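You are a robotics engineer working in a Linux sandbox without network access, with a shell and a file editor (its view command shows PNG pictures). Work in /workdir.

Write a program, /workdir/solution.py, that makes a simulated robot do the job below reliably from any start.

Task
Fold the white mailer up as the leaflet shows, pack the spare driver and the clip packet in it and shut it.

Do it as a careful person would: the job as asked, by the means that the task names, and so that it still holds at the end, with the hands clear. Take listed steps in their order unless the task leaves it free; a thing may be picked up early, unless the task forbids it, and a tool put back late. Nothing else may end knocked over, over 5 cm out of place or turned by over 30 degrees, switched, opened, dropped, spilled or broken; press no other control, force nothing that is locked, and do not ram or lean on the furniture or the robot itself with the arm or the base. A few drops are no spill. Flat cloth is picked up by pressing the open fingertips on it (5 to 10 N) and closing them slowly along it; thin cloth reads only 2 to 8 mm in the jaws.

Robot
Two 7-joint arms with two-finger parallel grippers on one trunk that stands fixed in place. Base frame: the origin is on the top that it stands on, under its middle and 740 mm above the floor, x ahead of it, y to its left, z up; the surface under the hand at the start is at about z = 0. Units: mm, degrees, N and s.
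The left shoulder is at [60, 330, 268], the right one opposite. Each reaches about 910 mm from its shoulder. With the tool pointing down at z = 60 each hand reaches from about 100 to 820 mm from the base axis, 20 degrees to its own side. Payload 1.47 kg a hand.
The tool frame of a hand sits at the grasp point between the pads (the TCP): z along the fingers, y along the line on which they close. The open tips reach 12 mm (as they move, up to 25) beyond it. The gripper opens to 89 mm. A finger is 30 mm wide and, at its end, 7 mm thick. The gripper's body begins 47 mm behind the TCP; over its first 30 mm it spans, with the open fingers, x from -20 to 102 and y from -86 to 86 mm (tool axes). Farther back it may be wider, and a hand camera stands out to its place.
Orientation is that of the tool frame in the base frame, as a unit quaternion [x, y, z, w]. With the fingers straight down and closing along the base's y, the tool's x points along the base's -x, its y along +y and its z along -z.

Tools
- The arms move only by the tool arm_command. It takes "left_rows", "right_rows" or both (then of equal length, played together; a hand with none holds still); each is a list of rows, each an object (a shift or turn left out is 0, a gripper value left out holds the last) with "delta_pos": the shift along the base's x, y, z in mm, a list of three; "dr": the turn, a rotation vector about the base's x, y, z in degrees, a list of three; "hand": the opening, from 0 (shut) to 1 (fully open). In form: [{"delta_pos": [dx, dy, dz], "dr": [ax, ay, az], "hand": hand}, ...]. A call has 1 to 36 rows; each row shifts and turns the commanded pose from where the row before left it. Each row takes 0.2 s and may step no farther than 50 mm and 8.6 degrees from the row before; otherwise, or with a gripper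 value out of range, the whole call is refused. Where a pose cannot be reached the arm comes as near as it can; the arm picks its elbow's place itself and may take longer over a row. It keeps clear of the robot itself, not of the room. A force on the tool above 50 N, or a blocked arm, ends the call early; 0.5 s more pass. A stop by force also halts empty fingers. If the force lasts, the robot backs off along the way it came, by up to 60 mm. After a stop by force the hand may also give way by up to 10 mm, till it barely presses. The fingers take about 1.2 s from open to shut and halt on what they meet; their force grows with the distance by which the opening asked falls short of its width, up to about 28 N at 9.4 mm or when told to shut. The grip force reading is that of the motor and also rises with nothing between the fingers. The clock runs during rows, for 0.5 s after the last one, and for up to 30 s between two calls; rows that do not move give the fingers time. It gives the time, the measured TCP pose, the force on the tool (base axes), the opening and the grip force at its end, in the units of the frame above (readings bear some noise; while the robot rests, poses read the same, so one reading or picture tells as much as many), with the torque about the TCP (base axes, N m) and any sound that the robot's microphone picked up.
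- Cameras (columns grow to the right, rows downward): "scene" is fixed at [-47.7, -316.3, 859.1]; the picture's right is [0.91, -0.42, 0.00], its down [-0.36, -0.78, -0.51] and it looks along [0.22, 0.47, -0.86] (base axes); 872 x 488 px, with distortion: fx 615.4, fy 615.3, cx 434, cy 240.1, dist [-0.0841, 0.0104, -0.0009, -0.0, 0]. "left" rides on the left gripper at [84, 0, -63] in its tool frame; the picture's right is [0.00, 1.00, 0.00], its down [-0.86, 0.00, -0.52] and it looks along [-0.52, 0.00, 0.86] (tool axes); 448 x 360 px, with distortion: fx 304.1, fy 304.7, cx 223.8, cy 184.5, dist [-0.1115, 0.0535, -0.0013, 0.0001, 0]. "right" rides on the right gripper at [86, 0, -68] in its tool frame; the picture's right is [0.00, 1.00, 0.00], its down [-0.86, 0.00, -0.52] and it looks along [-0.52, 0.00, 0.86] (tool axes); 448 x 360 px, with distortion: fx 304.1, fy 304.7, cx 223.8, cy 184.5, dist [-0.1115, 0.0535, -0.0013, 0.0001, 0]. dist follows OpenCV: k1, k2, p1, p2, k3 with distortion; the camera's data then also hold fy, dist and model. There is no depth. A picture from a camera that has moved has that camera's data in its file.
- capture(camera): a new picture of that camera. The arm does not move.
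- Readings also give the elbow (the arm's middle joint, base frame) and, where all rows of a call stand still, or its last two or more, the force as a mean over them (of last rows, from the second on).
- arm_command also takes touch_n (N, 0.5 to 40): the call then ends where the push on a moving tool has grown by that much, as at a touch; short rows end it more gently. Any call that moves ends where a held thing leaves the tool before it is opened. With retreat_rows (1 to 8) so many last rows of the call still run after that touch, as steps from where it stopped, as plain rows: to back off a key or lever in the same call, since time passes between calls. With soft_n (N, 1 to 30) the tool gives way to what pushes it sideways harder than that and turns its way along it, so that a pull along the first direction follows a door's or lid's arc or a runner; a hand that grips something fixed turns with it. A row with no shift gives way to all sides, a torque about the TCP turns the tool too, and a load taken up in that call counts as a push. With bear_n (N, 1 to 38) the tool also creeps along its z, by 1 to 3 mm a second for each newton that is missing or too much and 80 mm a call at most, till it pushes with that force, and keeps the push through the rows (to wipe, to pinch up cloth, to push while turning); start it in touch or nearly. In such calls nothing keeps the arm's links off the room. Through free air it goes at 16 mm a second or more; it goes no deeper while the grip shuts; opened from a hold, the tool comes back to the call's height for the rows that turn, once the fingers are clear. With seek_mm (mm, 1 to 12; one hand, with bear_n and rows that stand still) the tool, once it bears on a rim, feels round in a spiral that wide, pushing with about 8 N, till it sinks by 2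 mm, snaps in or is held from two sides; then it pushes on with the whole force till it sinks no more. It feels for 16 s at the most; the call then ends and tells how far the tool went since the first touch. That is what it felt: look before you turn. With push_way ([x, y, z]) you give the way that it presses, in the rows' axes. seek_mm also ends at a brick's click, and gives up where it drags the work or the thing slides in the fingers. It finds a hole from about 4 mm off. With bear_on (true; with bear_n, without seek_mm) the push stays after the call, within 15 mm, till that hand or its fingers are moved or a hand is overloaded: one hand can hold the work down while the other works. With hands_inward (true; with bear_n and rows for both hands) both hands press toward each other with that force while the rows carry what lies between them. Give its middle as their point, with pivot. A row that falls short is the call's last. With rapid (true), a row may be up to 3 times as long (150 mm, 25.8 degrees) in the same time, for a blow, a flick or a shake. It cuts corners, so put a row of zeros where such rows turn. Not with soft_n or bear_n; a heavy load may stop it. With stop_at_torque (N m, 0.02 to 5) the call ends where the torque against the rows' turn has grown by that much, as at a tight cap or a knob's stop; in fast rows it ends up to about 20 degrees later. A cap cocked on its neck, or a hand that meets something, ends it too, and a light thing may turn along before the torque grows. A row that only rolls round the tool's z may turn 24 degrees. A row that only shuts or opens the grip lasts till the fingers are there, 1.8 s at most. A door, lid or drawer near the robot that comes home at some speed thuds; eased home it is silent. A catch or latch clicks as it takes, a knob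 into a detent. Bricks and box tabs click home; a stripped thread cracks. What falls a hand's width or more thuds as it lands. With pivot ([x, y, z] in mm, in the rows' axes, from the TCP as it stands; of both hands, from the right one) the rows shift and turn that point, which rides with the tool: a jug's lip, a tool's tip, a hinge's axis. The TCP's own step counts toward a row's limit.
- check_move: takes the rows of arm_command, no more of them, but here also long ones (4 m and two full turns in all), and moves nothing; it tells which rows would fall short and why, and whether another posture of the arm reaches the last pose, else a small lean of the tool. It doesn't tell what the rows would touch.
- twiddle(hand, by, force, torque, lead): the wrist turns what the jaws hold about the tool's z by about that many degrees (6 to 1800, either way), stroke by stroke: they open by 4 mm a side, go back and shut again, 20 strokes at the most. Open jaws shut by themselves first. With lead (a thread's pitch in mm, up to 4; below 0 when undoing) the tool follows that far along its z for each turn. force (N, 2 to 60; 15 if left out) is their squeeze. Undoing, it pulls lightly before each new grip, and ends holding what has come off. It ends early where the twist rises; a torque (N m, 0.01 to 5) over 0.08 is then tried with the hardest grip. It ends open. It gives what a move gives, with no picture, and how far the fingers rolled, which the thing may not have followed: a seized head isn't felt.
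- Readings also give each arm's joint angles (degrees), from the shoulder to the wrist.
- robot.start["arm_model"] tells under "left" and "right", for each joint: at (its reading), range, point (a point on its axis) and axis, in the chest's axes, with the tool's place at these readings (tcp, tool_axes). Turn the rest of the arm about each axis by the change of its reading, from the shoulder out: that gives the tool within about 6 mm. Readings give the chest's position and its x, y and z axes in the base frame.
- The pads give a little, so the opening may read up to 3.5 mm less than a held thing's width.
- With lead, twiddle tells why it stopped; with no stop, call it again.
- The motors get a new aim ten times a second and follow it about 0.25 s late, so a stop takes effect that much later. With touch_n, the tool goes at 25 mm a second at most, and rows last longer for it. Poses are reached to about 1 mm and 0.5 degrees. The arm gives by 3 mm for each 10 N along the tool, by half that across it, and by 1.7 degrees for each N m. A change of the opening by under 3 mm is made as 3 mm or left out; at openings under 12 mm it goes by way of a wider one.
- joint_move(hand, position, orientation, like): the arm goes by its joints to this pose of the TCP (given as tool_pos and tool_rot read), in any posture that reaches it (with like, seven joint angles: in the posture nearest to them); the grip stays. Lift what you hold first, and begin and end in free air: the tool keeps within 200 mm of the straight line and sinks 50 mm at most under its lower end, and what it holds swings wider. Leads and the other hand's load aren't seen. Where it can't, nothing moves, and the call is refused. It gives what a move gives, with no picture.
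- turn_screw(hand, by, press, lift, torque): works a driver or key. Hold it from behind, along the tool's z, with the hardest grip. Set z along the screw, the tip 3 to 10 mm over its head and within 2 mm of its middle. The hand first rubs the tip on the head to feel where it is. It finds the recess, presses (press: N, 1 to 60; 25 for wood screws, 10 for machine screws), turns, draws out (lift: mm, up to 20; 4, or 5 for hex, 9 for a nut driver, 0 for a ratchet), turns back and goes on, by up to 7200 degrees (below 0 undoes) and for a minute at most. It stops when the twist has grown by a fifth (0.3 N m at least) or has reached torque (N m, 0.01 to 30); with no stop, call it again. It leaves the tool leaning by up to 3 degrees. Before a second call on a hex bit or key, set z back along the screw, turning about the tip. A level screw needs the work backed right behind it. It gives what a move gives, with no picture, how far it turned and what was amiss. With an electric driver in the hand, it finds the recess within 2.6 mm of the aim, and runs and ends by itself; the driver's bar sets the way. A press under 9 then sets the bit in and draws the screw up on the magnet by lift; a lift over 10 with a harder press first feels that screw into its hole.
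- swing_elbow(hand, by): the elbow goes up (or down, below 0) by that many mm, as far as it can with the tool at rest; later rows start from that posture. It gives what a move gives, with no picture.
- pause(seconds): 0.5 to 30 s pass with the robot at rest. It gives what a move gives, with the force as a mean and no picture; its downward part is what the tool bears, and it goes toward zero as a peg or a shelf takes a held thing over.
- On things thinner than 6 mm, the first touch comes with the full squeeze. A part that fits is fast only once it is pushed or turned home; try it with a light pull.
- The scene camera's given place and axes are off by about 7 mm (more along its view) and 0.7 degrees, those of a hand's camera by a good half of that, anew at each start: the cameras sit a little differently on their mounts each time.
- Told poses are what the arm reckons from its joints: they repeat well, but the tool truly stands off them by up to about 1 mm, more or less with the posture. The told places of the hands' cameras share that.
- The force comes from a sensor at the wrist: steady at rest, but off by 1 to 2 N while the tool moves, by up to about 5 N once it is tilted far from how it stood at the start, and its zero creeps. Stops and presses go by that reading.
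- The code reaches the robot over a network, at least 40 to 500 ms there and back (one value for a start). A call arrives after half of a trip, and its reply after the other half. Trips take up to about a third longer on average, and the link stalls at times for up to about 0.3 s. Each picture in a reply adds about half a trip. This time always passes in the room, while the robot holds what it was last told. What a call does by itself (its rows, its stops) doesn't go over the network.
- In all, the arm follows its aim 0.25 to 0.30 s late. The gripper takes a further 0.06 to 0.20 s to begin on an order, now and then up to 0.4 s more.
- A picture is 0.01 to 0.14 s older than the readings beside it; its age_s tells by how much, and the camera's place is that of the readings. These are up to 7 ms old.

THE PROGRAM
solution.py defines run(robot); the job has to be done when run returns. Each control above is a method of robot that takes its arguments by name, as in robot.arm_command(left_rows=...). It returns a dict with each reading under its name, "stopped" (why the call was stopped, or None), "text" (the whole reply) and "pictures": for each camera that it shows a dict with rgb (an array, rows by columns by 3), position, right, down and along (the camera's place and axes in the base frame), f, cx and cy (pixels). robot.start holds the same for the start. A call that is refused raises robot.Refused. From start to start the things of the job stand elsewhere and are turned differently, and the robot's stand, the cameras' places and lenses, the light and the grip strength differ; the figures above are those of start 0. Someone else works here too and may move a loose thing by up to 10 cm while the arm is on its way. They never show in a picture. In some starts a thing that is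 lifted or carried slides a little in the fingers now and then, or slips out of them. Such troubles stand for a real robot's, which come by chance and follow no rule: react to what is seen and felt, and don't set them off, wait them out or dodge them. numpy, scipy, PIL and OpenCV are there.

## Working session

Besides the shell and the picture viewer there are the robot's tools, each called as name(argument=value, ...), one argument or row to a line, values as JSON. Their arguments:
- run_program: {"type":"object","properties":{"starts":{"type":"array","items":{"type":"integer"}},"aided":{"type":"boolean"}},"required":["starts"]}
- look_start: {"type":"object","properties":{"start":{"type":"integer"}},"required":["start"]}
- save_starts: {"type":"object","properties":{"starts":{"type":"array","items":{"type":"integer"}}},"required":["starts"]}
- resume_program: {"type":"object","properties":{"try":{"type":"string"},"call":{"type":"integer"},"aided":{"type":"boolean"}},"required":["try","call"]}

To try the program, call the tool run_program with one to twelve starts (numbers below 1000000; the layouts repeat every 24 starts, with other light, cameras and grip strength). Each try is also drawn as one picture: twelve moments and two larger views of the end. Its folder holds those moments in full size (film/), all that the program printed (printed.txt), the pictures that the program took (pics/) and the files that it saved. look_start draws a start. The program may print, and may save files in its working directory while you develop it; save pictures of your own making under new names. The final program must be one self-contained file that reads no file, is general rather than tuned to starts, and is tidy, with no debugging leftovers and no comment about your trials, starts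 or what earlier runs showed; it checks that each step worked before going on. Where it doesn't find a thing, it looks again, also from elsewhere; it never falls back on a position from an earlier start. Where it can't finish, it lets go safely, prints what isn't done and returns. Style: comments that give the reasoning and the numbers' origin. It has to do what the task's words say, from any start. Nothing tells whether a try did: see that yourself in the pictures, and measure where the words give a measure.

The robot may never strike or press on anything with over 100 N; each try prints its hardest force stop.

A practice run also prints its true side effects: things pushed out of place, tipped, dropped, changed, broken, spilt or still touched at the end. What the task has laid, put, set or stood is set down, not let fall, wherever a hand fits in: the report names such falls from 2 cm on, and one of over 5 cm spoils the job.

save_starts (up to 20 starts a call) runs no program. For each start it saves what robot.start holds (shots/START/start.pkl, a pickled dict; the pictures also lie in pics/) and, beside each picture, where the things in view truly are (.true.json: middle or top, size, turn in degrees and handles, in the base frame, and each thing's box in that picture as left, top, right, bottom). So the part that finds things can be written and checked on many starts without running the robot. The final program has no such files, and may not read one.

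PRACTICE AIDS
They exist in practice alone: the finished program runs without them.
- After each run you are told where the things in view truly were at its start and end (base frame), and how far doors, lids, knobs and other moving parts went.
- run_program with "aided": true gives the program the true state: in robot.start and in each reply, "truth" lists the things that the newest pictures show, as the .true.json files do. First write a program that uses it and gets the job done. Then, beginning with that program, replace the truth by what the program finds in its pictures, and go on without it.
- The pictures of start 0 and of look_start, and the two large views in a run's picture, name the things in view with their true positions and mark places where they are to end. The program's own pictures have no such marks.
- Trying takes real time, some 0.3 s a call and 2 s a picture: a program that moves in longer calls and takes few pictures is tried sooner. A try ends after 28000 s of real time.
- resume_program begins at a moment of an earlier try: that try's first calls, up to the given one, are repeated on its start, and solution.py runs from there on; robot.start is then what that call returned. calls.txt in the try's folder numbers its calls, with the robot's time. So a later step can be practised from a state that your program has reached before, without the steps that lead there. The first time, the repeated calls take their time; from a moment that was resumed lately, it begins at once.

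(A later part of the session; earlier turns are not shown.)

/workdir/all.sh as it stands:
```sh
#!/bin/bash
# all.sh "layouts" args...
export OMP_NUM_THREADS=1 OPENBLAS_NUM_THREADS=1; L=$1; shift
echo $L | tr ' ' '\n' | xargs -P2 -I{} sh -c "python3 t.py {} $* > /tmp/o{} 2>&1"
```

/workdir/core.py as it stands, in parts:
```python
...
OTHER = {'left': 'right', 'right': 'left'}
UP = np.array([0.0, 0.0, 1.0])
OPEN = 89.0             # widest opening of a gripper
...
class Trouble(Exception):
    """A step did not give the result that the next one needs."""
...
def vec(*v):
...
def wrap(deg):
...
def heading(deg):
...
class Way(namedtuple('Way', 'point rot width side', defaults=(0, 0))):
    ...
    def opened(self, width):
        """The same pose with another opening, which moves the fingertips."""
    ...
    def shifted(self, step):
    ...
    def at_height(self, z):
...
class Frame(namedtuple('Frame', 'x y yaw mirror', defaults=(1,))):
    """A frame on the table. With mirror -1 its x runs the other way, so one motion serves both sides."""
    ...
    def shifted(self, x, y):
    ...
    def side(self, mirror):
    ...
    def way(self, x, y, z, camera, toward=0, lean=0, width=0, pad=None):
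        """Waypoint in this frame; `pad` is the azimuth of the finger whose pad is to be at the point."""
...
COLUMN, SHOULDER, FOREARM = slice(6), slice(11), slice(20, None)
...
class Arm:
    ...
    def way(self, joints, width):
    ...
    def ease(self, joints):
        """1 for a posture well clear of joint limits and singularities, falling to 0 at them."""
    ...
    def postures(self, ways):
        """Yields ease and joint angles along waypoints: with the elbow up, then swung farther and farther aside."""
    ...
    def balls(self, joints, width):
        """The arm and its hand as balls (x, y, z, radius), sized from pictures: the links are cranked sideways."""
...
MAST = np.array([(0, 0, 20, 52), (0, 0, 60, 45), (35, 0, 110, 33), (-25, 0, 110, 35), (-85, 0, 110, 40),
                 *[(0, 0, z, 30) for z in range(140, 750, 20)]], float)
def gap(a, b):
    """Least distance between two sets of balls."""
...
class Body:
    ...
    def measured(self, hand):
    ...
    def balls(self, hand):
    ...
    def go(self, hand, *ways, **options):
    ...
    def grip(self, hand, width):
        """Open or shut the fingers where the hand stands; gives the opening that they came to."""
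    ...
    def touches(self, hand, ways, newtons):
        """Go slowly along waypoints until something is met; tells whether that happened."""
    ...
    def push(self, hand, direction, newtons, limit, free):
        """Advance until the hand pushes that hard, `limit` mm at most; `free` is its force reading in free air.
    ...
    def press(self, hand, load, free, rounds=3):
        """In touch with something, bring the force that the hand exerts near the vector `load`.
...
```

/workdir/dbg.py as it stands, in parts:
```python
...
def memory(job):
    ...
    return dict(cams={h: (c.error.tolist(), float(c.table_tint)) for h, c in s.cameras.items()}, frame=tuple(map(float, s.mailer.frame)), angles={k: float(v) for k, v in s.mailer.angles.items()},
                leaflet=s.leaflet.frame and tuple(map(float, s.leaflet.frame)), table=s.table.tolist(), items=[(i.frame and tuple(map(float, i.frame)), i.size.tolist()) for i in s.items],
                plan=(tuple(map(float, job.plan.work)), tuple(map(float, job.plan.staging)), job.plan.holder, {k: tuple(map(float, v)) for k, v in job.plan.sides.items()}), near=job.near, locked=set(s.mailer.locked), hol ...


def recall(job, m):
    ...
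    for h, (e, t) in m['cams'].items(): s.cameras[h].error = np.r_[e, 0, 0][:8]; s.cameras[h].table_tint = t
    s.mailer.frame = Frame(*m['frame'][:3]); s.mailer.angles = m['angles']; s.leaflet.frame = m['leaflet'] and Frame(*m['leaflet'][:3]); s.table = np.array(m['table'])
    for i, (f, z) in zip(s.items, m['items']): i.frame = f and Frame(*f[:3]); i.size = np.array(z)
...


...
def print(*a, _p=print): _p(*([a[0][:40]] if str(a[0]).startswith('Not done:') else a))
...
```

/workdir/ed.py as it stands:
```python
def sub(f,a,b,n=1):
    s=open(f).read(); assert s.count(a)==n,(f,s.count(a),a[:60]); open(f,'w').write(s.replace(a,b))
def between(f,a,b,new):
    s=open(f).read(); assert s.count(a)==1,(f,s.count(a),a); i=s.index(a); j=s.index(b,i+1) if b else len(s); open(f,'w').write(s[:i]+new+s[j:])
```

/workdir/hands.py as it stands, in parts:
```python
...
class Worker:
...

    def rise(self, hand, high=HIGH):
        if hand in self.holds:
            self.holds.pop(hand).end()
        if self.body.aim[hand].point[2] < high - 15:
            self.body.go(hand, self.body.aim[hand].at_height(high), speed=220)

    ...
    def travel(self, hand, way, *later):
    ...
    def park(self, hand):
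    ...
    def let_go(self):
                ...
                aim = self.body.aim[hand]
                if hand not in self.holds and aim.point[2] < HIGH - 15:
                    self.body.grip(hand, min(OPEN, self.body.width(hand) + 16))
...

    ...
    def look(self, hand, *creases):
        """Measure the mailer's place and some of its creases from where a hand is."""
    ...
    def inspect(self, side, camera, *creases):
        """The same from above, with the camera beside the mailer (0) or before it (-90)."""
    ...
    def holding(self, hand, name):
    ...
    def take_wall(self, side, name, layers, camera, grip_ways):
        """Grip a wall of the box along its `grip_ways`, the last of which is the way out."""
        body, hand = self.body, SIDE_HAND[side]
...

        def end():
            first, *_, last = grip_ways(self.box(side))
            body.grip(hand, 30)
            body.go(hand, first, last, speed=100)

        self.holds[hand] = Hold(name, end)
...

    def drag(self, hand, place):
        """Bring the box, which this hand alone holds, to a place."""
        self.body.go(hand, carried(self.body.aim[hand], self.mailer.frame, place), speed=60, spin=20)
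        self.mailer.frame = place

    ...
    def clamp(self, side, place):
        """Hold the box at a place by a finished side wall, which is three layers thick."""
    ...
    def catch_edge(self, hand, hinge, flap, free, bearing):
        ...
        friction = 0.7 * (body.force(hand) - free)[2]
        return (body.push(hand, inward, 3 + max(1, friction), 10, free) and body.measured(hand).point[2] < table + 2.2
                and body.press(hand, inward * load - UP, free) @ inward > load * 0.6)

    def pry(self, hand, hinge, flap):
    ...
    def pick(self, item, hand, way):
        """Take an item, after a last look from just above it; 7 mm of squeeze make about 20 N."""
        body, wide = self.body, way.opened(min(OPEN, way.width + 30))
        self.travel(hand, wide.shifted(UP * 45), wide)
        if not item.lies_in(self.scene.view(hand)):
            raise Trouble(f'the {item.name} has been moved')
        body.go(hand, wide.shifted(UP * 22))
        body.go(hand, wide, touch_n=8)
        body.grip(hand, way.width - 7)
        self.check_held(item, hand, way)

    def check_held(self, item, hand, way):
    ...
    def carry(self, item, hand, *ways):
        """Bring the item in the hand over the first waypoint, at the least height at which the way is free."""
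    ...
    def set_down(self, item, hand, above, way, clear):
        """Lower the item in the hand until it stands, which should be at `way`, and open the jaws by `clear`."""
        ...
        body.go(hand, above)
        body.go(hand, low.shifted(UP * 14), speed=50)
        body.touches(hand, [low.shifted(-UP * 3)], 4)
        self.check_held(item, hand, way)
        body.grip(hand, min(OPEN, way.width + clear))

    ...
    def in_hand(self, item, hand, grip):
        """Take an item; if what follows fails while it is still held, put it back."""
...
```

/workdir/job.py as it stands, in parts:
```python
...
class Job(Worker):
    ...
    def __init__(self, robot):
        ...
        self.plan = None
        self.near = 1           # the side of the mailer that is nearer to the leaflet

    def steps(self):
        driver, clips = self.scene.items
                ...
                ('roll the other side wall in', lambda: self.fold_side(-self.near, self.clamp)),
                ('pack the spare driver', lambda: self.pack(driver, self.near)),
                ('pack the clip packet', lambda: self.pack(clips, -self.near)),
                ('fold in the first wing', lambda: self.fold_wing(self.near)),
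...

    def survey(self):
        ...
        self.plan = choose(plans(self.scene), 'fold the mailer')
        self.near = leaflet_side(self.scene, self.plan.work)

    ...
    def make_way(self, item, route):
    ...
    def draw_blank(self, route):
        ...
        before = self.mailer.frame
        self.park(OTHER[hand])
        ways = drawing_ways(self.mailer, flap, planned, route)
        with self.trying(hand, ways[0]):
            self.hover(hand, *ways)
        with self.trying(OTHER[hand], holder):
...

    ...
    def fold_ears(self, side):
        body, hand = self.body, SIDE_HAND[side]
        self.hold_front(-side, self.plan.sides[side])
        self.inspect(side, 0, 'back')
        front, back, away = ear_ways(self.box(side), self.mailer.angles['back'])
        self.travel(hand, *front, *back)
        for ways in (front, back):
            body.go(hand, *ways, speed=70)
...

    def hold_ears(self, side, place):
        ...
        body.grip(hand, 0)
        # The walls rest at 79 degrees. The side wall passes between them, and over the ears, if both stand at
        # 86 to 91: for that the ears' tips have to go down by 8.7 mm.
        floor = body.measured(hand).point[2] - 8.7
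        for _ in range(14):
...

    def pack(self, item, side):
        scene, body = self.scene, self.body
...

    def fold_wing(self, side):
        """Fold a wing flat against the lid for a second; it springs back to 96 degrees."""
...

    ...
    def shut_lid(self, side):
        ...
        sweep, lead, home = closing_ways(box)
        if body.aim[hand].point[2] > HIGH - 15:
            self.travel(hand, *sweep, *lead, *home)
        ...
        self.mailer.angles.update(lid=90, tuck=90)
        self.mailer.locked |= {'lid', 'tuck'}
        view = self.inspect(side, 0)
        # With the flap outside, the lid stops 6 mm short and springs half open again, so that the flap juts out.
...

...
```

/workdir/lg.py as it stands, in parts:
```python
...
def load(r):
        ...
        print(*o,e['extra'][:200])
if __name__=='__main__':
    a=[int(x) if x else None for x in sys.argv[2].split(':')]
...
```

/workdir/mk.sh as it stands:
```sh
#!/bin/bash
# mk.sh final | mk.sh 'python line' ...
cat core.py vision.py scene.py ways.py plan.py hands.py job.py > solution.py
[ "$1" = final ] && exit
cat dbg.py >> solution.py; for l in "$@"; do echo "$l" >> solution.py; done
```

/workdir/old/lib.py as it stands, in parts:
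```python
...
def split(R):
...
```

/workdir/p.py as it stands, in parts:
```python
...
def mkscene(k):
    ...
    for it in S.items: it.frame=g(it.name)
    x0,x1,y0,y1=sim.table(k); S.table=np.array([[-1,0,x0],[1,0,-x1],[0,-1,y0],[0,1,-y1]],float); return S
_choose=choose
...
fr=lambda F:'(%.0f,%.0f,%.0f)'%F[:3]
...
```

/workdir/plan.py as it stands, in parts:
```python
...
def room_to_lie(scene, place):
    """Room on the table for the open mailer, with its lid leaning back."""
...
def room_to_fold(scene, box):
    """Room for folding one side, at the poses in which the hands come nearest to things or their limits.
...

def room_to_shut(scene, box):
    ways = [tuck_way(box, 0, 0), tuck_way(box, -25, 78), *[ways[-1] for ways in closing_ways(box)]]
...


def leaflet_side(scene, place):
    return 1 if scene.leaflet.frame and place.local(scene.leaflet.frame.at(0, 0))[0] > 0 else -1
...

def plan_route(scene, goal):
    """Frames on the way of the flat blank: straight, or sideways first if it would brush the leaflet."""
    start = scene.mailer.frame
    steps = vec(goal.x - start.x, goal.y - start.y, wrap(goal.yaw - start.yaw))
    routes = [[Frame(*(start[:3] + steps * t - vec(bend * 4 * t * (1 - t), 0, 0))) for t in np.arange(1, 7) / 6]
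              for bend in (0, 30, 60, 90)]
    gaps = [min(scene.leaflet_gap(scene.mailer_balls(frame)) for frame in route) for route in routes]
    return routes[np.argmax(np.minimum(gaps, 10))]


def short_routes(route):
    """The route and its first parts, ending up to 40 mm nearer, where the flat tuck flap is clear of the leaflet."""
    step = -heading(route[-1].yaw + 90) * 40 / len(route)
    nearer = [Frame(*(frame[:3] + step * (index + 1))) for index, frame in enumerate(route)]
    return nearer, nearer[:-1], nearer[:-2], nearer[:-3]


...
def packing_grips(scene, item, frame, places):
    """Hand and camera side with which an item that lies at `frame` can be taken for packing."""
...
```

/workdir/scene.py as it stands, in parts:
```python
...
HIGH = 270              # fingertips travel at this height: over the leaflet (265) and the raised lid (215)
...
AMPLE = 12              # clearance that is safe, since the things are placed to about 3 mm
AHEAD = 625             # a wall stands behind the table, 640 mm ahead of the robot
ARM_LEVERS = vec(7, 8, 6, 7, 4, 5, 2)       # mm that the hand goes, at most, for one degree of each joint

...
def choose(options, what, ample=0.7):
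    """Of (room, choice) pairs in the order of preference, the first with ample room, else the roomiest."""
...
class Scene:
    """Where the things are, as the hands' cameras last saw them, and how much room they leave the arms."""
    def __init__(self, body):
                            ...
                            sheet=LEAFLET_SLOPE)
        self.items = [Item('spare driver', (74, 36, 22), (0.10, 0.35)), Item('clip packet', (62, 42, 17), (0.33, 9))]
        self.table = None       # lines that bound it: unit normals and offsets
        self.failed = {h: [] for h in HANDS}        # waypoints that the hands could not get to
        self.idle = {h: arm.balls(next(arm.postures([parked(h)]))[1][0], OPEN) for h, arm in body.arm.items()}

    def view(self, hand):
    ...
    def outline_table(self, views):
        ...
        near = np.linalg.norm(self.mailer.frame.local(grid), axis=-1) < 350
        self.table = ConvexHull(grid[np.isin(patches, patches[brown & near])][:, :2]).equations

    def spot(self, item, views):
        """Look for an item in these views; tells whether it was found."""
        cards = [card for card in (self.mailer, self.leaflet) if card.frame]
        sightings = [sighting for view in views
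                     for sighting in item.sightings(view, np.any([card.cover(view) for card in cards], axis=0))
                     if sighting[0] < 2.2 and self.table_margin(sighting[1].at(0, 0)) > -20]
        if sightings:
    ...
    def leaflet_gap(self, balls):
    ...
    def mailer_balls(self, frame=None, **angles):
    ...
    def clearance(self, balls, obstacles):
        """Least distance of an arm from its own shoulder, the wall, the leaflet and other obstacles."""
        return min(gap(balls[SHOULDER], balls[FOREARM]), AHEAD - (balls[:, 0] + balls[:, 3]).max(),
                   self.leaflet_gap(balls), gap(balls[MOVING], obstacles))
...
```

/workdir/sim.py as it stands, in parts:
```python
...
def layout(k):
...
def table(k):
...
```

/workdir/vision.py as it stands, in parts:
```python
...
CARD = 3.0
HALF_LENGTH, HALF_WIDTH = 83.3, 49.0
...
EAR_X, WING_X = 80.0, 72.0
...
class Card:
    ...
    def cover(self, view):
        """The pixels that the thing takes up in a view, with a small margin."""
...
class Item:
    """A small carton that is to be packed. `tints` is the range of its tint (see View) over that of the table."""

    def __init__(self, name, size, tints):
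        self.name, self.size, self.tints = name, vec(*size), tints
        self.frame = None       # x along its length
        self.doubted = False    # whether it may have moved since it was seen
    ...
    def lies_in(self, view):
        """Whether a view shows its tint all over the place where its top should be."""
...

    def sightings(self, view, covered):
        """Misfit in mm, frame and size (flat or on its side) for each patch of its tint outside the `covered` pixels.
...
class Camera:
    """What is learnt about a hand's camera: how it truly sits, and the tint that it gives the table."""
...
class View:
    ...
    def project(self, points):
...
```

```bash
cd /workdir && export OMP_NUM_THREADS=1 OPENBLAS_NUM_THREADS=1 && cat > /tmp/e.py <<'E'
from ed import *
# wall
sub('scene.py',"AHEAD = 625             # a wall stands behind the table, 640 mm ahead of the robot\n","")
sub('scene.py',"""        self.table = None       # lines that bound it: unit normals and offsets
""","""        self.table = None       # lines that bound it: unit normals and offsets
        self.ahead = 560        # how far the arms may go: a wall may stand right behind the table
""")
sub('scene.py',"""        self.table = ConvexHull(grid[np.isin(patches, patches[brown & near])][:, :2]).equations
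""","""        hull = ConvexHull(grid[np.isin(patches, patches[brown & near])][:, :2])
        self.table, self.ahead = hull.equations, max(self.ahead, hull.max_bound[0] - 5)
""")
sub('scene.py',"AHEAD - (balls","self.ahead - (balls")
# items on the mailer
sub('scene.py',"""        \"\"\"Look for an item in these views; tells whether it was found.\"\"\"
        cards = [card for card in (self.mailer, self.leaflet) if card.frame]
        sightings = [sighting for view in views
                     for sighting in item.sightings(view, np.any([card.cover(view) for card in cards], axis=0))
""","""        \"\"\"Look for an item in these views, a white one only beside the cards; tells whether it was found.\"\"\"
        cards = [card for card in (self.mailer, self.leaflet) if card.frame and item.white]
        sightings = [sighting for view in views
                     for sighting in item.sightings(view, np.any([card.cover(view) for card in cards], axis=0))
""")
sub('scene.py',"[Item('spare driver', (74, 36, 22), (0.10, 0.35)), Item('clip packet', (62, 42, 17), (0.33, 9))]","[Item('spare driver', (74, 36, 22), white=True), Item('clip packet', (62, 42, 17), white=False)]")
sub('vision.py',"""    \"\"\"A small carton that is to be packed. `tints` is the range of its tint (see View) over that of the table.\"\"\"

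    def __init__(self, name, size, tints):
        self.name, self.size, self.tints = name, vec(*size), tints
""","""    \"\"\"A small white or green carton that is to be packed.\"\"\"

    def __init__(self, name, size, white):
        self.name, self.size, self.white = name, vec(*size), white
        self.tints = (0.10, 0.35) if white else (0.33, np.inf)      # see View
""")
sub('vision.py',"""    def sightings(self, view, covered):""","""    def place_in(self, view, box):
        \"\"\"How far along the open box it lies, or None if it isn't in there.

        Three sides of its top at least must stand out, brighter or greener by 0.38; shadows on the floor reach 0.27.
        \"\"\"
        shifts = np.array(list(itertools.product(range(-60, 61, 3), range(-33, 34, 3), [CARD])))
        out = np.repeat([heading(a) for a in range(0, 360, 90)], 5, axis=0)
        rim = out / 2 + np.cross(UP, out) * np.tile(np.linspace(-0.36, 0.36, 5), 4)[:, None] + UP
        most, best = 0.38, None
        for size, yaw in itertools.product((self.size, self.size[[0, 2, 1]]), range(0, 180, 6)):
            pairs = Frame(0, 0, yaw).place(rim * size + np.array([-3 * out, 3 * out]))[:, None] + shifts[:, None]
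            within, without = view.sample(view.light if self.white else view.tint, view.project(box.place(pairs)))
            sides = np.median(np.nan_to_num(within - without).reshape(-1, 4, 5), axis=2)
            scores = np.sort(sides)[:, 1] * (np.abs(pairs[0, ..., :2]) < (WING_X + CARD, HALF_WIDTH)).all(axis=(1, 2))
            if scores.max() > most:
                most, best = scores.max(), shifts[scores.argmax(), 0]
        return best

    def sightings(self, view, covered):""")
between('job.py',"    def pack(self, item, side):","    def fold_wing",'''    def is_packed(self, item, side):
        self.park(SIDE_HAND[-side])
        place = item.place_in(self.inspect(side, -90), self.mailer.frame)
        if place is not None:
            item.frame, self.empty = None, -1 if place > 0 else 1
        return place is not None

    def pack(self, item):
        scene, body = self.scene, self.body
        if item.doubted and self.is_packed(item, -self.near):       # it has slipped out of the jaws over the box
            return
        item.doubted = True
        self.make_way(item, [])
        hand, camera = choose(packing_grips(scene, item, item.frame, [self.mailer.frame]), f'take the {item.name}')
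        with self.in_hand(item, hand, item_way(item.frame, item.size, camera)):
            self.carry(item, hand, *packing_ways(self.box(self.empty), item.size))
            self.look(hand)
            self.set_down(item, hand, *packing_ways(self.box(self.empty), item.size), 6)
        body.go(hand, body.aim[hand].shifted(-body.aim[hand].rot[:, 2] * 75), speed=80)
        if not self.is_packed(item, 1 if hand == SIDE_HAND[1] else -1):
            raise Trouble(f'the {item.name} is not seen in the box')

''')
sub('job.py',"self.pack(driver, self.near)","self.pack(driver)")
sub('job.py',"self.pack(clips, -self.near)","self.pack(clips)")
sub('job.py',"""        self.near = 1           # the side of the mailer that is nearer to the leaflet
""","""        self.near = 1           # the side of the mailer that is nearer to the leaflet
        self.empty = 1          # the side where the next item is to go
""")
sub('job.py',"self.near = leaflet_side(","self.near = self.empty = leaflet_side(")
sub('job.py',"""if both stand at
        # 86 to 91: for that the ears' tips have to go down by 8.7 mm.
        floor = body.measured(hand).point[2] - 8.7""","""if both stand at
        # 84 to 91: for that the ears' tips have to go down by 8.2 mm.
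        floor = body.measured(hand).point[2] - 8.2""")
sub('job.py',"""        body, hand = self.body, SIDE_HAND[side]
        self.clamp(-side, self.plan.sides[side])
        box = self.box(side)
        sweep, lead""","""        body, hand = self.body, SIDE_HAND[side]
        if self.mailer.angles['lid'] > 15:
            raise Trouble('the lid is too far down to be led in again')
        self.clamp(-side, self.plan.sides[side])
        box = self.box(side)
        sweep, lead""")
sub('job.py',"""        self.park(OTHER[hand])
        body.go(hand, *lead[:-2], speed=50)
""","""        self.park(OTHER[hand])
        self.mailer.angles.update(lid=36, tuck=65)      # to where they spring back unless the flap goes in
        body.go(hand, *lead[:-2], speed=50)
""")
sub('job.py',"        self.mailer.locked |= {'lid', 'tuck'}\n","")
# hands
sub('hands.py',"""        self.body.go(hand, carried(self.body.aim[hand], self.mailer.frame, place), speed=60, spin=20)
""","""        ways = [carried(self.body.aim[hand], self.mailer.frame, frame) for frame in plan_route(self.scene, place)]
        self.body.go(hand, *ways, speed=60, spin=20)
""")
sub('hands.py',"""        return (body.push(hand, inward, 3 + max(1, friction), 10, free) and body.measured(hand).point[2] < table + 2.2
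                and body.press(hand, inward * load - UP, free) @ inward > load * 0.6)
""","""        line = inward
        if self.holding(OTHER[hand], 'down'):       # push toward the other hand's fingertips, or the card turns on them
            line = (body.aim[OTHER[hand]].point - body.aim[hand].point) * vec(1, 1, 0)
        return (body.push(hand, inward, 3 + max(1, friction), 10, free) and body.measured(hand).point[2] < table + 2.2
                and body.press(hand, line * load / (line @ inward) - UP, free, 4) @ inward > load * 0.6)
""")
sub('hands.py',"""        \"\"\"Take an item, after a last look from just above it; 7 mm of squeeze make about 20 N.\"\"\"
        body, wide = self.body, way.opened(min(OPEN, way.width + 30))
        self.travel(hand, wide.shifted(UP * 45), wide)
        if not item.lies_in(self.scene.view(hand)):
            raise Trouble(f'the {item.name} has been moved')
        body.go(hand, wide.shifted(UP * 22))
        body.go(hand, wide, touch_n=8)
        body.grip(hand, way.width - 7)
        self.check_held(item, hand, way)
""","""        \"\"\"Take an item, with a look from just above it and another from astride it; 7 mm of squeeze make 20 N.\"\"\"
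        body, wide = self.body, way.opened(min(OPEN, way.width + 30))
        self.travel(hand, wide.shifted(UP * 45), wide)
        self.check_unmoved(item, hand)
        body.go(hand, wide.shifted(UP * 22))
        body.go(hand, wide, touch_n=8)
        self.check_unmoved(item, hand)
        body.grip(hand, way.width - 7)
        self.check_held(item, hand, way)

    def check_unmoved(self, item, hand):
        if not item.lies_in(self.scene.view(hand)):
            raise Trouble(f'the {item.name} has been moved')
""")
sub('hands.py',"""        body.go(hand, low.shifted(UP * 14), speed=50)
        body.touches(hand, [low.shifted(-UP * 3)], 4)
        self.check_held(item, hand, way)
""","""        if not body.touches(hand, [low.shifted(UP * 14)], 7):
            body.touches(hand, [low.shifted(-UP * 3)], 4)
        self.check_held(item, hand, way)
        if body.measured(hand).point[2] > low.point[2] + 28:
            raise Trouble(f'the {item.name} has met something on its way down')
""")
between('plan.py',"def plan_route","def short_routes",'''def plan_route(scene, goal):
    """Six frames on the mailer's way: straight, or bent toward the robot if it would brush the leaflet."""
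    def route(bend, count):
        return [Frame(*(start[:3] + steps * t - vec(bend * 4 * t * (1 - t), 0, 0)))
                for t in np.arange(1, count + 1) / count]

    def clearance(frames):
        return min(scene.leaflet_gap(scene.mailer_balls(frame)) for frame in frames)

    start = scene.mailer.frame
    steps = vec(goal.x - start.x, goal.y - start.y, wrap(goal.yaw - start.yaw))
    enough = min(AMPLE, clearance([start, goal])) - 2
    return route(max(range(0, 121, 20), key=lambda bend: min(enough, clearance(route(bend, 18)))), 6)


''')
between('plan.py',"def room_to_shut","def leaflet_side","")
E
PYTHONPATH=$PYTHONPATH:. python3 /tmp/e.py; sed -i 's/,\[round(float(room_to_shut.*for s in (1,-1)\]\]/]/' pl.py; cat > /tmp/a.py <<'E'
exec(open('q.py').read())
def mkview(K):
    c=Camera(); c.error=K['error']; c.table_tint=K['tint']
    return View({**K['pic'],'rgb':cv2.imdecode(K['pic']['rgb'],1)},c,K['balls'])
for r in '051/74 051/75 051/78 051/88 052/96 052/100 052/101 052/103 052/106 052/107 052/110 052/114'.split():
    D=load(r); S=Scene(B); Ks=D['looks']; o=[]
    for K in ([k for k in Ks if 'fold_side/inspect' in k['where']][-1], *[k for k in Ks if 'fold_wing/clamp' in k['where']][:2]):
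        v=mkview(K); o+=[it.place_in(v,Frame(*K['got'][0][:3])) for it in S.items]+['|']
    print(r,*o)
E
python3 /tmp/a.py; grep -n "def table" -A8 sim.py
```

```text
051/74 None None | -33.0 24.0 | -30.0 24.0 |
051/75 None None | 33.0 -27.0 | 33.0 -24.0 |
051/78 None None | -33.0 27.0 | -33.0 24.0 |
051/88 None None | 30.0 -27.0 | 30.0 -24.0 |
052/96 None None | -33.0 27.0 | -30.0 27.0 |
052/100 None None | -33.0 27.0 | -39.0 30.0 |
052/101 None None | -30.0 27.0 | -30.0 27.0 |
052/103 None None | 30.0 -27.0 | 30.0 -27.0 |
052/106 None None | -33.0 27.0 | -30.0 27.0 |
052/107 None None | 30.0 -27.0 | 30.0 -27.0 |
052/110 None None | -18.0 27.0 | -30.0 27.0 |
052/114 None None |
26:def table(k):
27-    if k==17: return -420,260,-800,400
28-    y=layout(k)['white mailer']['centre'][1]; y=np.sign(y)*min(200,abs(y)*1.3); return -50,630,y-600,y+600
29-def hand_xml(h):
30-    fing=''
31-    for s in(1,-1):
32-        g=lambda n,x,y0,y1,s0,s1:f'<geom name="{h}.{n}{s}" type="box" size="{x/1e3} {(y1-y0)/2e3} {(s1-s0)/2e3}" pos="0 {s*(y0+y1)/2e3} {-(s0+s1)/2e3}" mass=".03" contype="{2 if h=="left" else 4}" conaffinity="{5 if h=="left" else 3}"/>'
33-        fing+=f'<body gravcomp="1"><joint name="{h}y{s}" type="slide" axis="0 {s} 0" range="0 .06" solreflimit=".004 1" stiffness="6000" damping="60"/><joint name="{h}z{s}" type="slide" axis="0 0 1" stiffness="30000" damping="150"/>'+g('pad',15,0,2,.1,40).replace('mass','friction=".7" mass')+g('finger',16,1,6.5,0,41)+g('rib',8,6.5,12.5,8.5,41)+f'<geom name="{h}.slant{s}" type="mesh" mesh="slant{s}" mass=".02" contype="{2 if h=="left" else 4}" conaffinity="{5 if h=="left" else 3}"/>'+g('knuckle',6,20,49,55,72)+g('link',15,6,16,42,72)+'</body>'
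34-    c=f'contype="{2 if h=="left" else 4}" conaffinity="{5 if h=="left" else 3}" mass="0"'
```

```bash
cd /workdir && export OMP_NUM_THREADS=1 OPENBLAS_NUM_THREADS=1 && cat > /tmp/e.py <<'E'
from ed import *
sub('sim.py',"return -50,630,y-600,y+600","d=50*(k in(14,18)); return -50-d,630-d,y-600,y+600")
sub('p.py',"float); return S","float); S.ahead=max(560,x1-5); return S")
sub('dbg.py',"table=s.table.tolist(),","table=s.table.tolist(), ahead=float(s.ahead),")
sub('dbg.py',"s.table = np.array(m['table'])","s.table = np.array(m['table']); s.ahead = m.get('ahead', 625)")
E
PYTHONPATH=$PYTHONPATH:. python3 /tmp/e.py; python3 lf.py 60 052/114 052/110 | grep wall | cut -c1-130 | sort -k5 -n | head -14; (python3 pl.py 14 > /tmp/p1 2>&1 &  python3 pl.py 18 > /tmp/p2 2>&1; wait); cat /tmp/p1 /tmp/p2 | cut -c1-200
```

```text
052/110 1 survey/rise r wall 58 ball 48 [  23   21   18   82   -6   78 -139]
052/110 2 survey/rise r wall 59 ball 48 [  24   22   18   74   -7   85 -139]
052/110 3 survey/park/hover/swing/swing r wall 59 ball 48 [  24   22   18   74   -7   85 -139]
052/110 457 fold_wing/clamp/park/hover/rise/end r wall 27 ball 23 [  -9   24   -2  100 -170  -49  -47]
052/110 459 let_go r wall 33 ball 23 [  -6   21   -7   98 -168  -55  -48]
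052/110 460 let_go/rise r wall 36 ball 23 [  -4   18   -8   83 -170  -72  -44]
052/114 422 pack/__enter__/in_hand/pick/travel/hover/swing/swing r wall 39 ball 42 [ 29  13   6  92 -15  82 -59]
052/114 423 pack/__enter__/in_hand/pick/travel r wall 39 ball 42 [ 29  10   5  98 -18  74 -56]
052/114 434 pack/__enter__/in_hand/pick/travel/hover/swing/swing r wall 40 ball 35 [ 17   4   6 103  11  69 100]
052/114 455 pack/make_way/find/glances/hover/swing/swing r wall 37 ball 42 [ 28  11   5  91  -2  77 -58]
052/114 458 pack/__enter__/in_hand/pick/travel/hover/swing/swing r wall 56 ball 46 [ 24  -3  -1 106  22  75  39]
052/114 459 pack/__enter__/in_hand/pick/travel/hover/swing/swing r wall 39 ball 35 [ 22   2  -1 107  14  67 106]
052/114 64 fetch/make_way/put_aside/put_down/carry/swing/swing r wall 53 ball 42 [ 31  14   2  88 -12  86 -55]
14 (285,-40,-90) (305,0,-80) (455,-180,-60) (135,-40,-90) -1 l28/74 r40/42 | tr [0.83, 0.8, 0.77, 0.95, 1.0, 0.89] 88
18 (265,-60,-90) (265,0,-80) (320,-120,-40) (145,-110,-90) -1 l28/36 l14/42 | tr [0.72, 0.65, 0.73, 1.0, 0.77, 0.71] 107
```

look_start(
  start=17,
)

```text
time: 0.0
left_tool_pos: [388.6, -47.5, 307.9]
left_tool_rot: [0.0, 1.0, -0.001, 0.0]
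left_contact_force: [0.0, 0.0, 0.0]
left_torque: [0.0, 0.0, 0.0]
left_grip_width: 88.8
left_grip_force: 0.0
left_joint angles: [38.1, 4.1, 11.3, 99.1, -0.8, 76.8, -130.5]
left_elbow: [110.1, 277.1, 557.2]
right_tool_pos: [68.5, -730.5, 318.6]
right_tool_rot: [0.0, 1.0, 0.0, 0.0]
right_contact_force: [0.0, 0.0, 0.0]
right_torque: [0.0, 0.0, 0.0]
right_grip_width: 88.8
right_grip_force: 0.0
right_joint angles: [-87.6, -15.3, -1.1, 117.9, -0.3, 77.4, 91.5]
right_elbow: [57.9, -303.0, 565.0]
chest position: [0.2, 0.0, 268.0]
chest axes: [[1.0, 0.0, 0.0], [0.0, 1.0, 0.0], [0.0, 0.0, 1.0]]
pictures: runs/053_start17/pics/000_scene.png, runs/053_start17/pics/000_right.png, runs/053_start17/pics/000_left.png
```

View /workdir/runs/053_start17/pics/000_scene.png

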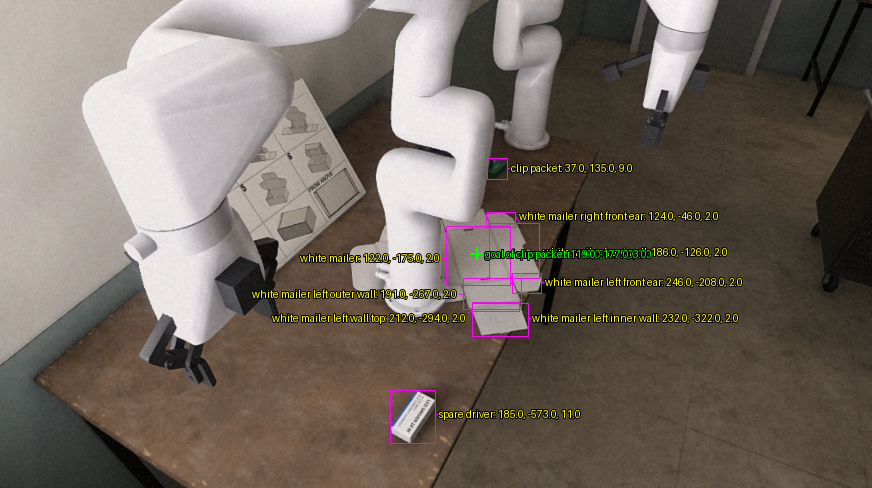

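```bash
cd /workdir && export OMP_NUM_THREADS=1 OPENBLAS_NUM_THREADS=1 && python3 - <<'E'
import sim,glob,json
T=sim.layout(17)
for n in T:
    if 'mailer ' not in n: print(n,T[n]['centre'],T[n].get('yaw'))
print(glob.glob('runs/*_start17')+glob.glob('runs/*_start41')+glob.glob('shots/41')+glob.glob('shots/65'))
for k in range(24):
    T=sim.layout(k); print(k,*[[round(x) for x in T[n]['centre'][:2]]+[round(T[n]['yaw'])] for n in ('white mailer','leaflet') if n in T],end=' | ' if k%3<2 else '\n')
E
```

```text
white mailer [122.0, -175.0, 2.0] 127.0
spare driver [185.0, -573.0, 11.0] -94.0
clip packet [37.0, 135.0, 9.0] 83.0
['runs/053_start17']
0 [70, 152, -85] [486, 128, -81] | 1 [65, -166, -73] [499, -290, -94] | 2 [63, 157, -96] [511, 124, -85]
3 [50, -172, -76] [493, -214, -91] | 4 [140, 155, -116] [493, 230, -84] | 5 [173, 56, -52] [527, 215, -93]
6 [93, 169, -77] [518, 154, -83] | 7 [99, -165, -111] [478, -207, -104] | 8 [110, -186, -27] [509, -15, -89]
9 [102, 154, -122] [481, 115, -83] | 10 [74, 161, -146] [524, 220, -85] | 11 [109, -110, -95] [505, -90, -92]
12 [83, 175, -114] [488, 310, -75] | 13 [137, -154, -102] [524, -144, -93] | 14 [3, 166, -112] [412, 272, -77]
15 [140, 175, -57] [516, 185, -96] | 16 [177, -19, -71] [545, -7, -90] | 17 [122, -175, 127]
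18 [21, 174, -107] [425, 259, -92] | 19 [74, 164, -90] [507, 162, -81] | 20 [52, -164, -118] [495, -171, -92]
21 [136, 177, -37] [503, 222, -83] | 22 [95, 155, -104] [521, 241, -96] | 23 [114, -165, -89] [501, -257, -92]
```

```bash
cd /workdir && export OMP_NUM_THREADS=1 OPENBLAS_NUM_THREADS=1 && cat > /tmp/a.py <<'E'
exec(open('p.py').read())
k=int(sys.argv[1]); S=mkscene(k); side=int(sys.argv[2]); xs=eval(sys.argv[3]); ys=eval(sys.argv[4]); yaws=eval(sys.argv[5]); t=time.time()
for yaw in yaws:
    print('%4d'%yaw,' '.join(''.join((lambda r:'.' if r<=0 else str(min(9,int(r*10))))(room_to_fold(S,Frame(x,y,yaw).side(side))) for y in ys) for x in xs))
print(round(time.time()-t))
E
(python3 /tmp/a.py 14 -1 "range(205,460,30)" "range(-240,41,20)" "range(-110,1,10)" > /tmp/p1 2>&1 & python3 /tmp/a.py 17 -1 "(140,160,180,190)" "range(-200,101,20)" "range(-140,-29,10)" > /tmp/p2 2>&1; wait); cat /tmp/p1 /tmp/p2
```

```text
-110 ............... ............... ............... ............... ............... ............... ............... ............... ...............
-100 ............... ...........4... ............... ............... ............... ............... ............... ............... ...............
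 -90 ............... ............... ............... ............... ............... ............... ............... ............... ...............
 -80 ............... ............... ............... .......44...... ............... ............... ...4........... ............... ...............
 -70 ............... ............... ............... ............... ............... ............... ............... ............... ...............
 -60 ............... ............... ............... ............... ............... ............... ............... ............... ...63..........
 -50 ............... ............... ............... ............... ...3........... ............... ............... ............... ...............
 -40 ............... ............... ............... ............... ............... ............... ............... ............... ...............
 -30 ............... ............... ............... ............... ............... ..........4.... ............... ............... ...............
 -20 ............... ............... ............... ............... ............... ............... ............... ............... ...............
 -10 ............... ............... ............... ............... ............... ............... ............... ............... ...............
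   0 ............... ............... ............... ............... ............... ............... ............... ............... ...............
37
-140 ................ ................ ................ ................
-130 ................ ................ ................ ................
-120 ................ ................ ................ ................
-110 ................ ................ ................ ................
-100 ................ ................ ................ ................
 -90 ................ ................ ................ ................
 -80 ................ ................ ................ ................
 -70 ................ ................ ................ ................
 -60 ................ ................ ................ ................
 -50 ................ ................ ................ ................
 -40 ................ ................ ................ ................
 -30 ................ ................ ................ ................
9
```

```bash
cd /workdir && export OMP_NUM_THREADS=1 OPENBLAS_NUM_THREADS=1 && cat > why.py <<'E'
"""why.py LAYOUT SIDE x,y,yaw ... : what limits the room"""
exec(open('p.py').read())
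def why(S,hand,ways,*obs):
    arm=S.body.arm[hand]; best=(-99,'noIK',[])
    for e,path in arm.postures(ways):
        B=[arm.balls(q,w.width) for q,w in zip(path,ways)]
        g={'sh':[gap(b[SHOULDER],b[FOREARM]) for b in B],'ma':[gap(b[6:],MAST) for b in B],'le':[S.leaflet_gap(b) for b in B],'wa':[S.ahead-(b[:,0]+b[:,3]).max() for b in B]}
        if obs: g['ot']=[gap(b[6:],np.vstack(obs)) for b in B]
        c=min(min(v) for v in g.values())/AMPLE; room=e*min(1,c) if c>0 else c+e-1
        t=''.join('%s%d@%d '%(k,min(v),np.argmin(v)) for k,v in g.items() if min(v)<8)+('e%.1f@%d'%(e,np.argmin([arm.ease(q) for q in path])) if e<.6 else '')
        if room>best[0]: best=(room,t.strip() or 'ok',B)
    return best
def fold(S,box):
    other, ears = box.side(-box.mirror), ear_ways(box, 66); pry = edge_way(side_frame(box), 73, 0); o=['lie%.0f'%(room_to_lie(S,box.side(1))*12)]
    H=[why(S,SIDE_HAND[-box.mirror],[w]) for w in (front_grip_ways(other)[2], clamp_ways(other)[1])]; o+=['F:'+H[0][1],'C:'+H[1][1]]
    for tag,ways,h in (('E',[*ears[0][::2], *ears[1][3::2]],0),('R',[pry, *roll_ways(box)[4::3]],1),('W',wing_ways(box)[::3],1)):
        o.append(tag+':'+why(S,SIDE_HAND[box.mirror],[ways[0].at_height(HIGH),*ways],*H[h][2])[1])
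    print(fr(box),*o,sep=' | ')
if __name__=='__main__':
    S=mkscene(int(sys.argv[1]))
    for a in sys.argv[3:]: fold(S,Frame(*eval(a)).side(int(sys.argv[2])))
E
python3 why.py 14 -1 305,-20,-90 305,-100,-90 305,-180,-90 265,-20,-90 265,-60,-90 240,-20,-90 240,-60,-90 220,-20,-90 220,-60,-90 265,-60,-70 265,-100,-70 300,-120,-70 300,-120,-50 350,-180,-70 350,-180,-50 400,-180,-70 320,-120,-40; echo; python3 why.py 17 -1 210,0,-90 210,-40,-90 210,-80,-90 210,-40,-105 210,-40,-75 190,-40,-90
```

```text
(305,-20,-90) | lie-12 | F:ok | C:ok | E:le-28@5 | R:le7@1 | W:ok
(305,-100,-90) | lie3 | F:e0.3@0 | C:e0.3@0 | E:le-8@5 e0.6@4 | R:ok | W:ok
(305,-180,-90) | lie-0 | F:sh-16@0 e0.0@0 | C:noIK | E:ok | R:ok | W:ok
(265,-20,-90) | lie20 | F:ok | C:ok | E:le3@5 e0.2@4 | R:e0.5@1 | W:ok
(265,-60,-90) | lie27 | F:e0.1@0 | C:e0.3@0 | E:e0.5@4 | R:ok | W:ok
(240,-20,-90) | lie40 | F:e0.4@0 | C:ok | E:sh-37@4 e0.3@4 | R:e0.2@1 | W:ok
(240,-60,-90) | lie47 | F:sh-28@0 e0.1@0 | C:e0.2@0 | E:e0.1@4 | R:e0.5@1 | W:ok
(220,-20,-90) | lie55 | F:e0.2@0 | C:ok | E:sh-52@4 e0.1@4 | R:e0.1@1 | W:e0.4@2
(220,-60,-90) | lie63 | F:noIK | C:e0.1@0 | E:sh-14@4 e0.4@4 | R:e0.4@1 | W:ok
(265,-60,-70) | lie62 | F:ok | C:e0.2@0 | E:noIK | R:e0.3@1 | W:e0.2@2
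(265,-100,-70) | lie72 | F:e0.3@0 | C:noIK | E:noIK | R:ok | W:e0.6@1
(300,-120,-70) | lie51 | F:ok | C:noIK | E:noIK | R:ok | W:e0.6@2
(300,-120,-50) | lie69 | F:ok | C:e0.1@0 | E:noIK | R:ma-9@1 | W:e0.4@3
(350,-180,-70) | lie13 | F:ok | C:sh6@0 e0.0@0 | E:noIK | R:ok | W:e0.5@2
(350,-180,-50) | lie51 | F:ok | C:e0.5@0 | E:e0.5@5 | R:ok | W:e0.2@1
(400,-180,-70) | lie12 | F:ok | C:e0.3@0 | E:e0.2@0 | R:ok | W:ok
(320,-120,-40) | lie61 | F:ok | C:e0.4@0 | E:e0.4@5 | R:ok | W:e0.5@3

(210,0,-90) | lie-10 | F:e0.4@0 | C:ok | E:noIK | R:noIK | W:e0.2@2
(210,-40,-90) | lie-10 | F:sh-28@0 e0.1@0 | C:e0.3@0 | E:sh-37@4 e0.3@4 | R:e0.1@1 | W:e0.4@2
(210,-80,-90) | lie-10 | F:noIK | C:noIK | E:e0.2@5 | R:e0.5@1 | W:ok
(210,-40,-105) | lie-8 | F:sh-25@0 e0.1@0 | C:ok | E:e0.4@4 | R:ok | W:ok
(210,-40,-75) | lie-8 | F:e0.1@0 | C:e0.1@0 | E:noIK | R:noIK | W:sh-46@2 e0.1@2
(190,-40,-90) | lie10 | F:noIK | C:e0.3@0 | E:sh-43@4 e0.2@4 | R:noIK | W:e0.2@2
```

```bash
cd /workdir && export OMP_NUM_THREADS=1 OPENBLAS_NUM_THREADS=1 && cat > /tmp/a.py <<'E'
__name__='x'; exec(open('why.py').read())
S=mkscene(14); print(S.body.arm['left'].limits.T, S.body.arm['right'].limits.T)
def show(hand,ways):
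    arm=S.body.arm[hand]
    for e,path in arm.postures(ways): i=np.argmin([arm.ease(q) for q in path]); print('   %.2f'%e,i,path[i].round())
    print('  --')
for p in ((265,-60,-90),(265,-60,-70),(305,-20,-90)):
    box=Frame(*p).side(-1); other=box.side(1); ears=ear_ways(box,66); print(p)
    show('right',[front_grip_ways(other)[2]]); show('right',[clamp_ways(other)[1]]); w=[*ears[0][::2], *ears[1][3::2]]; show('left',[w[0].at_height(HIGH),*w])
E
python3 /tmp/a.py | head -60
```

```text
[[-175. -116. -175.   -3. -175.  -95. -175.]
 [ 175.  118.  175.  181.  175.  178.  175.]] [[-175. -116. -175.   -3. -175.  -95. -175.]
 [ 175.  118.  175.  181.  175.  178.  175.]]
(265, -60, -90)
   0.13 0 [ 58. -28.  -9. 179.  19.  18. 123.]
   0.10 0 [ 68. -30. -29. 180.  -9.  17. 139.]
   0.23 0 [ 44. -27.  12. 178.  41.  22. 109.]
   0.14 0 [ 74. -32. -41. 179. -26.  19. 150.]
   0.31 0 [ 32. -29.  27. 176.  53.  26. 100.]
  --
   0.12 0 [ 33. -28.  22. 179. -44.  16. -85.]
   0.29 0 [ 54. -25.  -4. 177. -64.  24. -72.]
   0.35 0 [ 71. -27. -23. 176. -72.  31. -67.]
  --
   0.11 10 [ 174.  -24. -122.  134.  -19.   41.  156.]
   0.47 4 [ 57.  -6.  -0. 167.  80.  11.  69.]
   0.14 6 [137.   3. -77. 160.  20.  16. 131.]
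   0.54 4 [ 28.  -7.  29. 167.  82.  14.  67.]
   -0.00 10 [ 175.  -23. -123.  134.  -18.   41.  155.]
  --
(265, -60, -70)
   0.56 0 [ 50. -23.  -9. 173.  25.  26.  90.]
   0.47 0 [ 68. -26. -34. 174.   0.  24. 106.]
   0.62 0 [ 30. -23.  15. 172.  41.  30.  79.]
   0.48 0 [ 77. -30. -49. 174. -18.  25. 118.]
   0.66 0 [ 16. -25.  31. 171.  50.  35.  72.]
  --
   0.10 0 [   5.  -24.   29.  180.  -57.   -6. -107.]
   0.22 0 [ 26. -19.   4. 173. -91.   3. -80.]
  --
  --
(305, -20, -90)
   0.80 0 [ 62. -14. -11. 168.  27.  15. 116.]
   0.73 0 [ 82. -16. -38. 169.   3.  14. 132.]
   0.89 0 [ 40. -13.  14. 166.  41.  19. 106.]
   0.76 0 [ 93. -20. -54. 168. -18.  15. 146.]
   0.90 0 [ 21. -15.  34. 165.  51.  22.  99.]
  --
   0.58 0 [ 22. -14.  27. 167. -59.  16. -75.]
   0.78 0 [ 51. -12.  -3. 165. -68.  21. -69.]
   0.60 0 [  -1.  -22.   59.  171.  -21.    7. -101.]
   0.89 0 [ 74. -13. -26. 165. -73.  26. -66.]
   0.63 0 [  -5.  -26.   70.  171.    5.    7. -119.]
  --
   0.35 4 [ 83. -10. -44. 169.  59.  10.  72.]
   0.64 4 [ 33.  -6.   8. 167.  70.  17.  64.]
   0.19 6 [145.   4. -94. 161.  25.  17. 117.]
   0.63 3 [ -5.   1.  56. 151.  -2.  28. 142.]
   0.17 6 [121.  -2. -75. 162.   4.  15. 132.]
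  --
```

```bash
cd /workdir && export OMP_NUM_THREADS=1 OPENBLAS_NUM_THREADS=1 && cat > /tmp/e.py <<'E'
from ed import *
sub('hands.py',"""            first, *_, last = grip_ways(self.box(side))
            body.grip(hand, 30)
            body.go(hand, first, last, speed=100)
""","""            first, *_, last = grip_ways(self.box(side))
            body.grip(hand, 30)
            body.go(hand, *([first, last] if self.is_low(OTHER[hand]) else [first]), speed=100)
""")
sub('hands.py',"the last of which is the way out.","the last of which leads out from under the other hand.")
sub('hands.py',"""    def rise(self, hand, high=HIGH):
        if hand in self.holds:
            self.holds.pop(hand).end()
        if self.body.aim[hand].point[2] < high - 15:
""","""    def is_low(self, hand, high=HIGH):
        return self.body.aim[hand].point[2] < high - 15

    def rise(self, hand, high=HIGH):
        if hand in self.holds:
            self.holds.pop(hand).end()
        if self.is_low(hand, high):
""")
sub('hands.py',"if hand not in self.holds and aim.point[2] < HIGH - 15:","if hand not in self.holds and self.is_low(hand):")
sub('job.py',"if body.aim[hand].point[2] > HIGH - 15:","if not self.is_low(hand):")
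E
PYTHONPATH=$PYTHONPATH:. python3 /tmp/e.py; time ./all.sh "14 11" TRUE_TRACK=True ATTEMPTS=1; cat /tmp/o14 /tmp/o11 | grep -v '^      ' | cut -c1-170 | head -50; grep '^      ' /tmp/o14 | cut -c1-200 | head -20
```

```text
0 #24 15s (3 166 -112) plan [285 -40 -90] [135. -40. -90.] -1 -1
1 #98 99s (129 -40 -90) tf=55
2 #134 152s (268 -40 -90) bw=63 tf=48
3 #167 200s (268 -40 -90) bw=73 fw=83 lfe=-3 rfe=-3 tf=3
4 #194 249s (285 -60 -80) bw=62 fw=90 lbe=86 lfe=91 llw=-3
5 #222 299s (305 -0 -80) rbe=86 rfe=91 rlw=-3
6 #295 384s (287 -60 -80) bw=90 lbe=90 liw=90 low=90 lwt=90
7 #349 451s (305 -0 -80) rbe=90 riw=90 row=90 rwt=90
8 #372 475s (305 -0 -80)
Could not pack the spare driver: the spare driver is not seen in the box.
Not done: pack the spare driver, pack th
end #374 476s (305 -0 -80) 187
0 #23 14s (109 -110 -95) plan [305   0 -90] [155.   0. -90.] -1 1
1 #94 93s (149 -1 -90) tf=54
2 #130 145s (288 -0 -90) bw=63 tf=49
3 #165 198s (288 -0 -90) bw=73 fw=83 lfe=-4 rfe=-3 tf=3
4 #192 246s (305 20 -90) bw=62 fw=90 rbe=86 rfe=91 rlw=-3
5 #220 297s (305 -20 -90) lbe=86 lfe=91 llw=-3
6 #292 381s (307 20 -90) bw=90 rbe=90 riw=90 row=90 rwt=90
7 #346 448s (305 -20 -90) lbe=90 liw=90 low=90 lwt=90
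8 #368 471s (305 -20 -90)
Could not pack the spare driver: the spare driver is not seen in the box.
Not done: pack the spare driver, pack th
end #370 472s (305 -20 -90) 125
       
       L.finger~l:26 R.finger~t:5 R.finger~tf:17 !left pole=8
       L.finger~b:36 L.finger~liw:27 L.pad~b:1.7 R.finger~tf:8 !left pole=15
       L.body~l:1.3 L.finger~b:27 L.finger~liw:27 L.finger~low:10 L.finger~lwt:7 R.finger~fw:16 R.finger~t:5 R.rib~fw:3 lfe~low:2 rfe~row:2 !arms=8
       L.body~llw:0.6 L.finger~lbe:4 L.finger~lfe:3 L.finger~liw:7 L.finger~low:10 L.finger~lwt:7 L.pad~lbe:4 L.rib~lbe:2 L.rib~lfe:2 !right limit=3 !left sing=8 !left column=4
       R.body~rlw:0.6 R.finger~rbe:4 R.finger~rfe:4 R.pad~rbe:4 R.rib~rbe:2 R.rib~rfe:3 !left sing=13 !right limit=5
       L.body~lwt:34 L.finger~liw:3 L.finger~liwt:10 L.finger~t:5 L.pad~low:10 L.rib~liw:1.1 L.slant~liwt:1.2 lbe~liw:52 lbe~low:30 lbe~lwt:31 lfe~liw:27 lfe~liwt:3 lfe~low:22 !right sing=5
       R.body~rwt:34 R.finger~riw:3 R.finger~riwt:12 R.finger~t:5 R.knuckle~riwt:0.8 R.pad~row:10 R.rib~riw:0.9 R.slant~riwt:1.2 rbe~riw:37 rbe~riwt:2 rbe~row:35 rfe~riw:33 rfe~riwt:2 rfe~row:22 !righ
       b~sd:9
real	3m7.929s
user	5m8.338s
sys	0m2.951s
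```

```bash
cd /workdir && ./mk.sh ATTEMPTS=3 && python3 -c "import ast;ast.parse(open('solution.py').read())"
```

```text
(no output)
```

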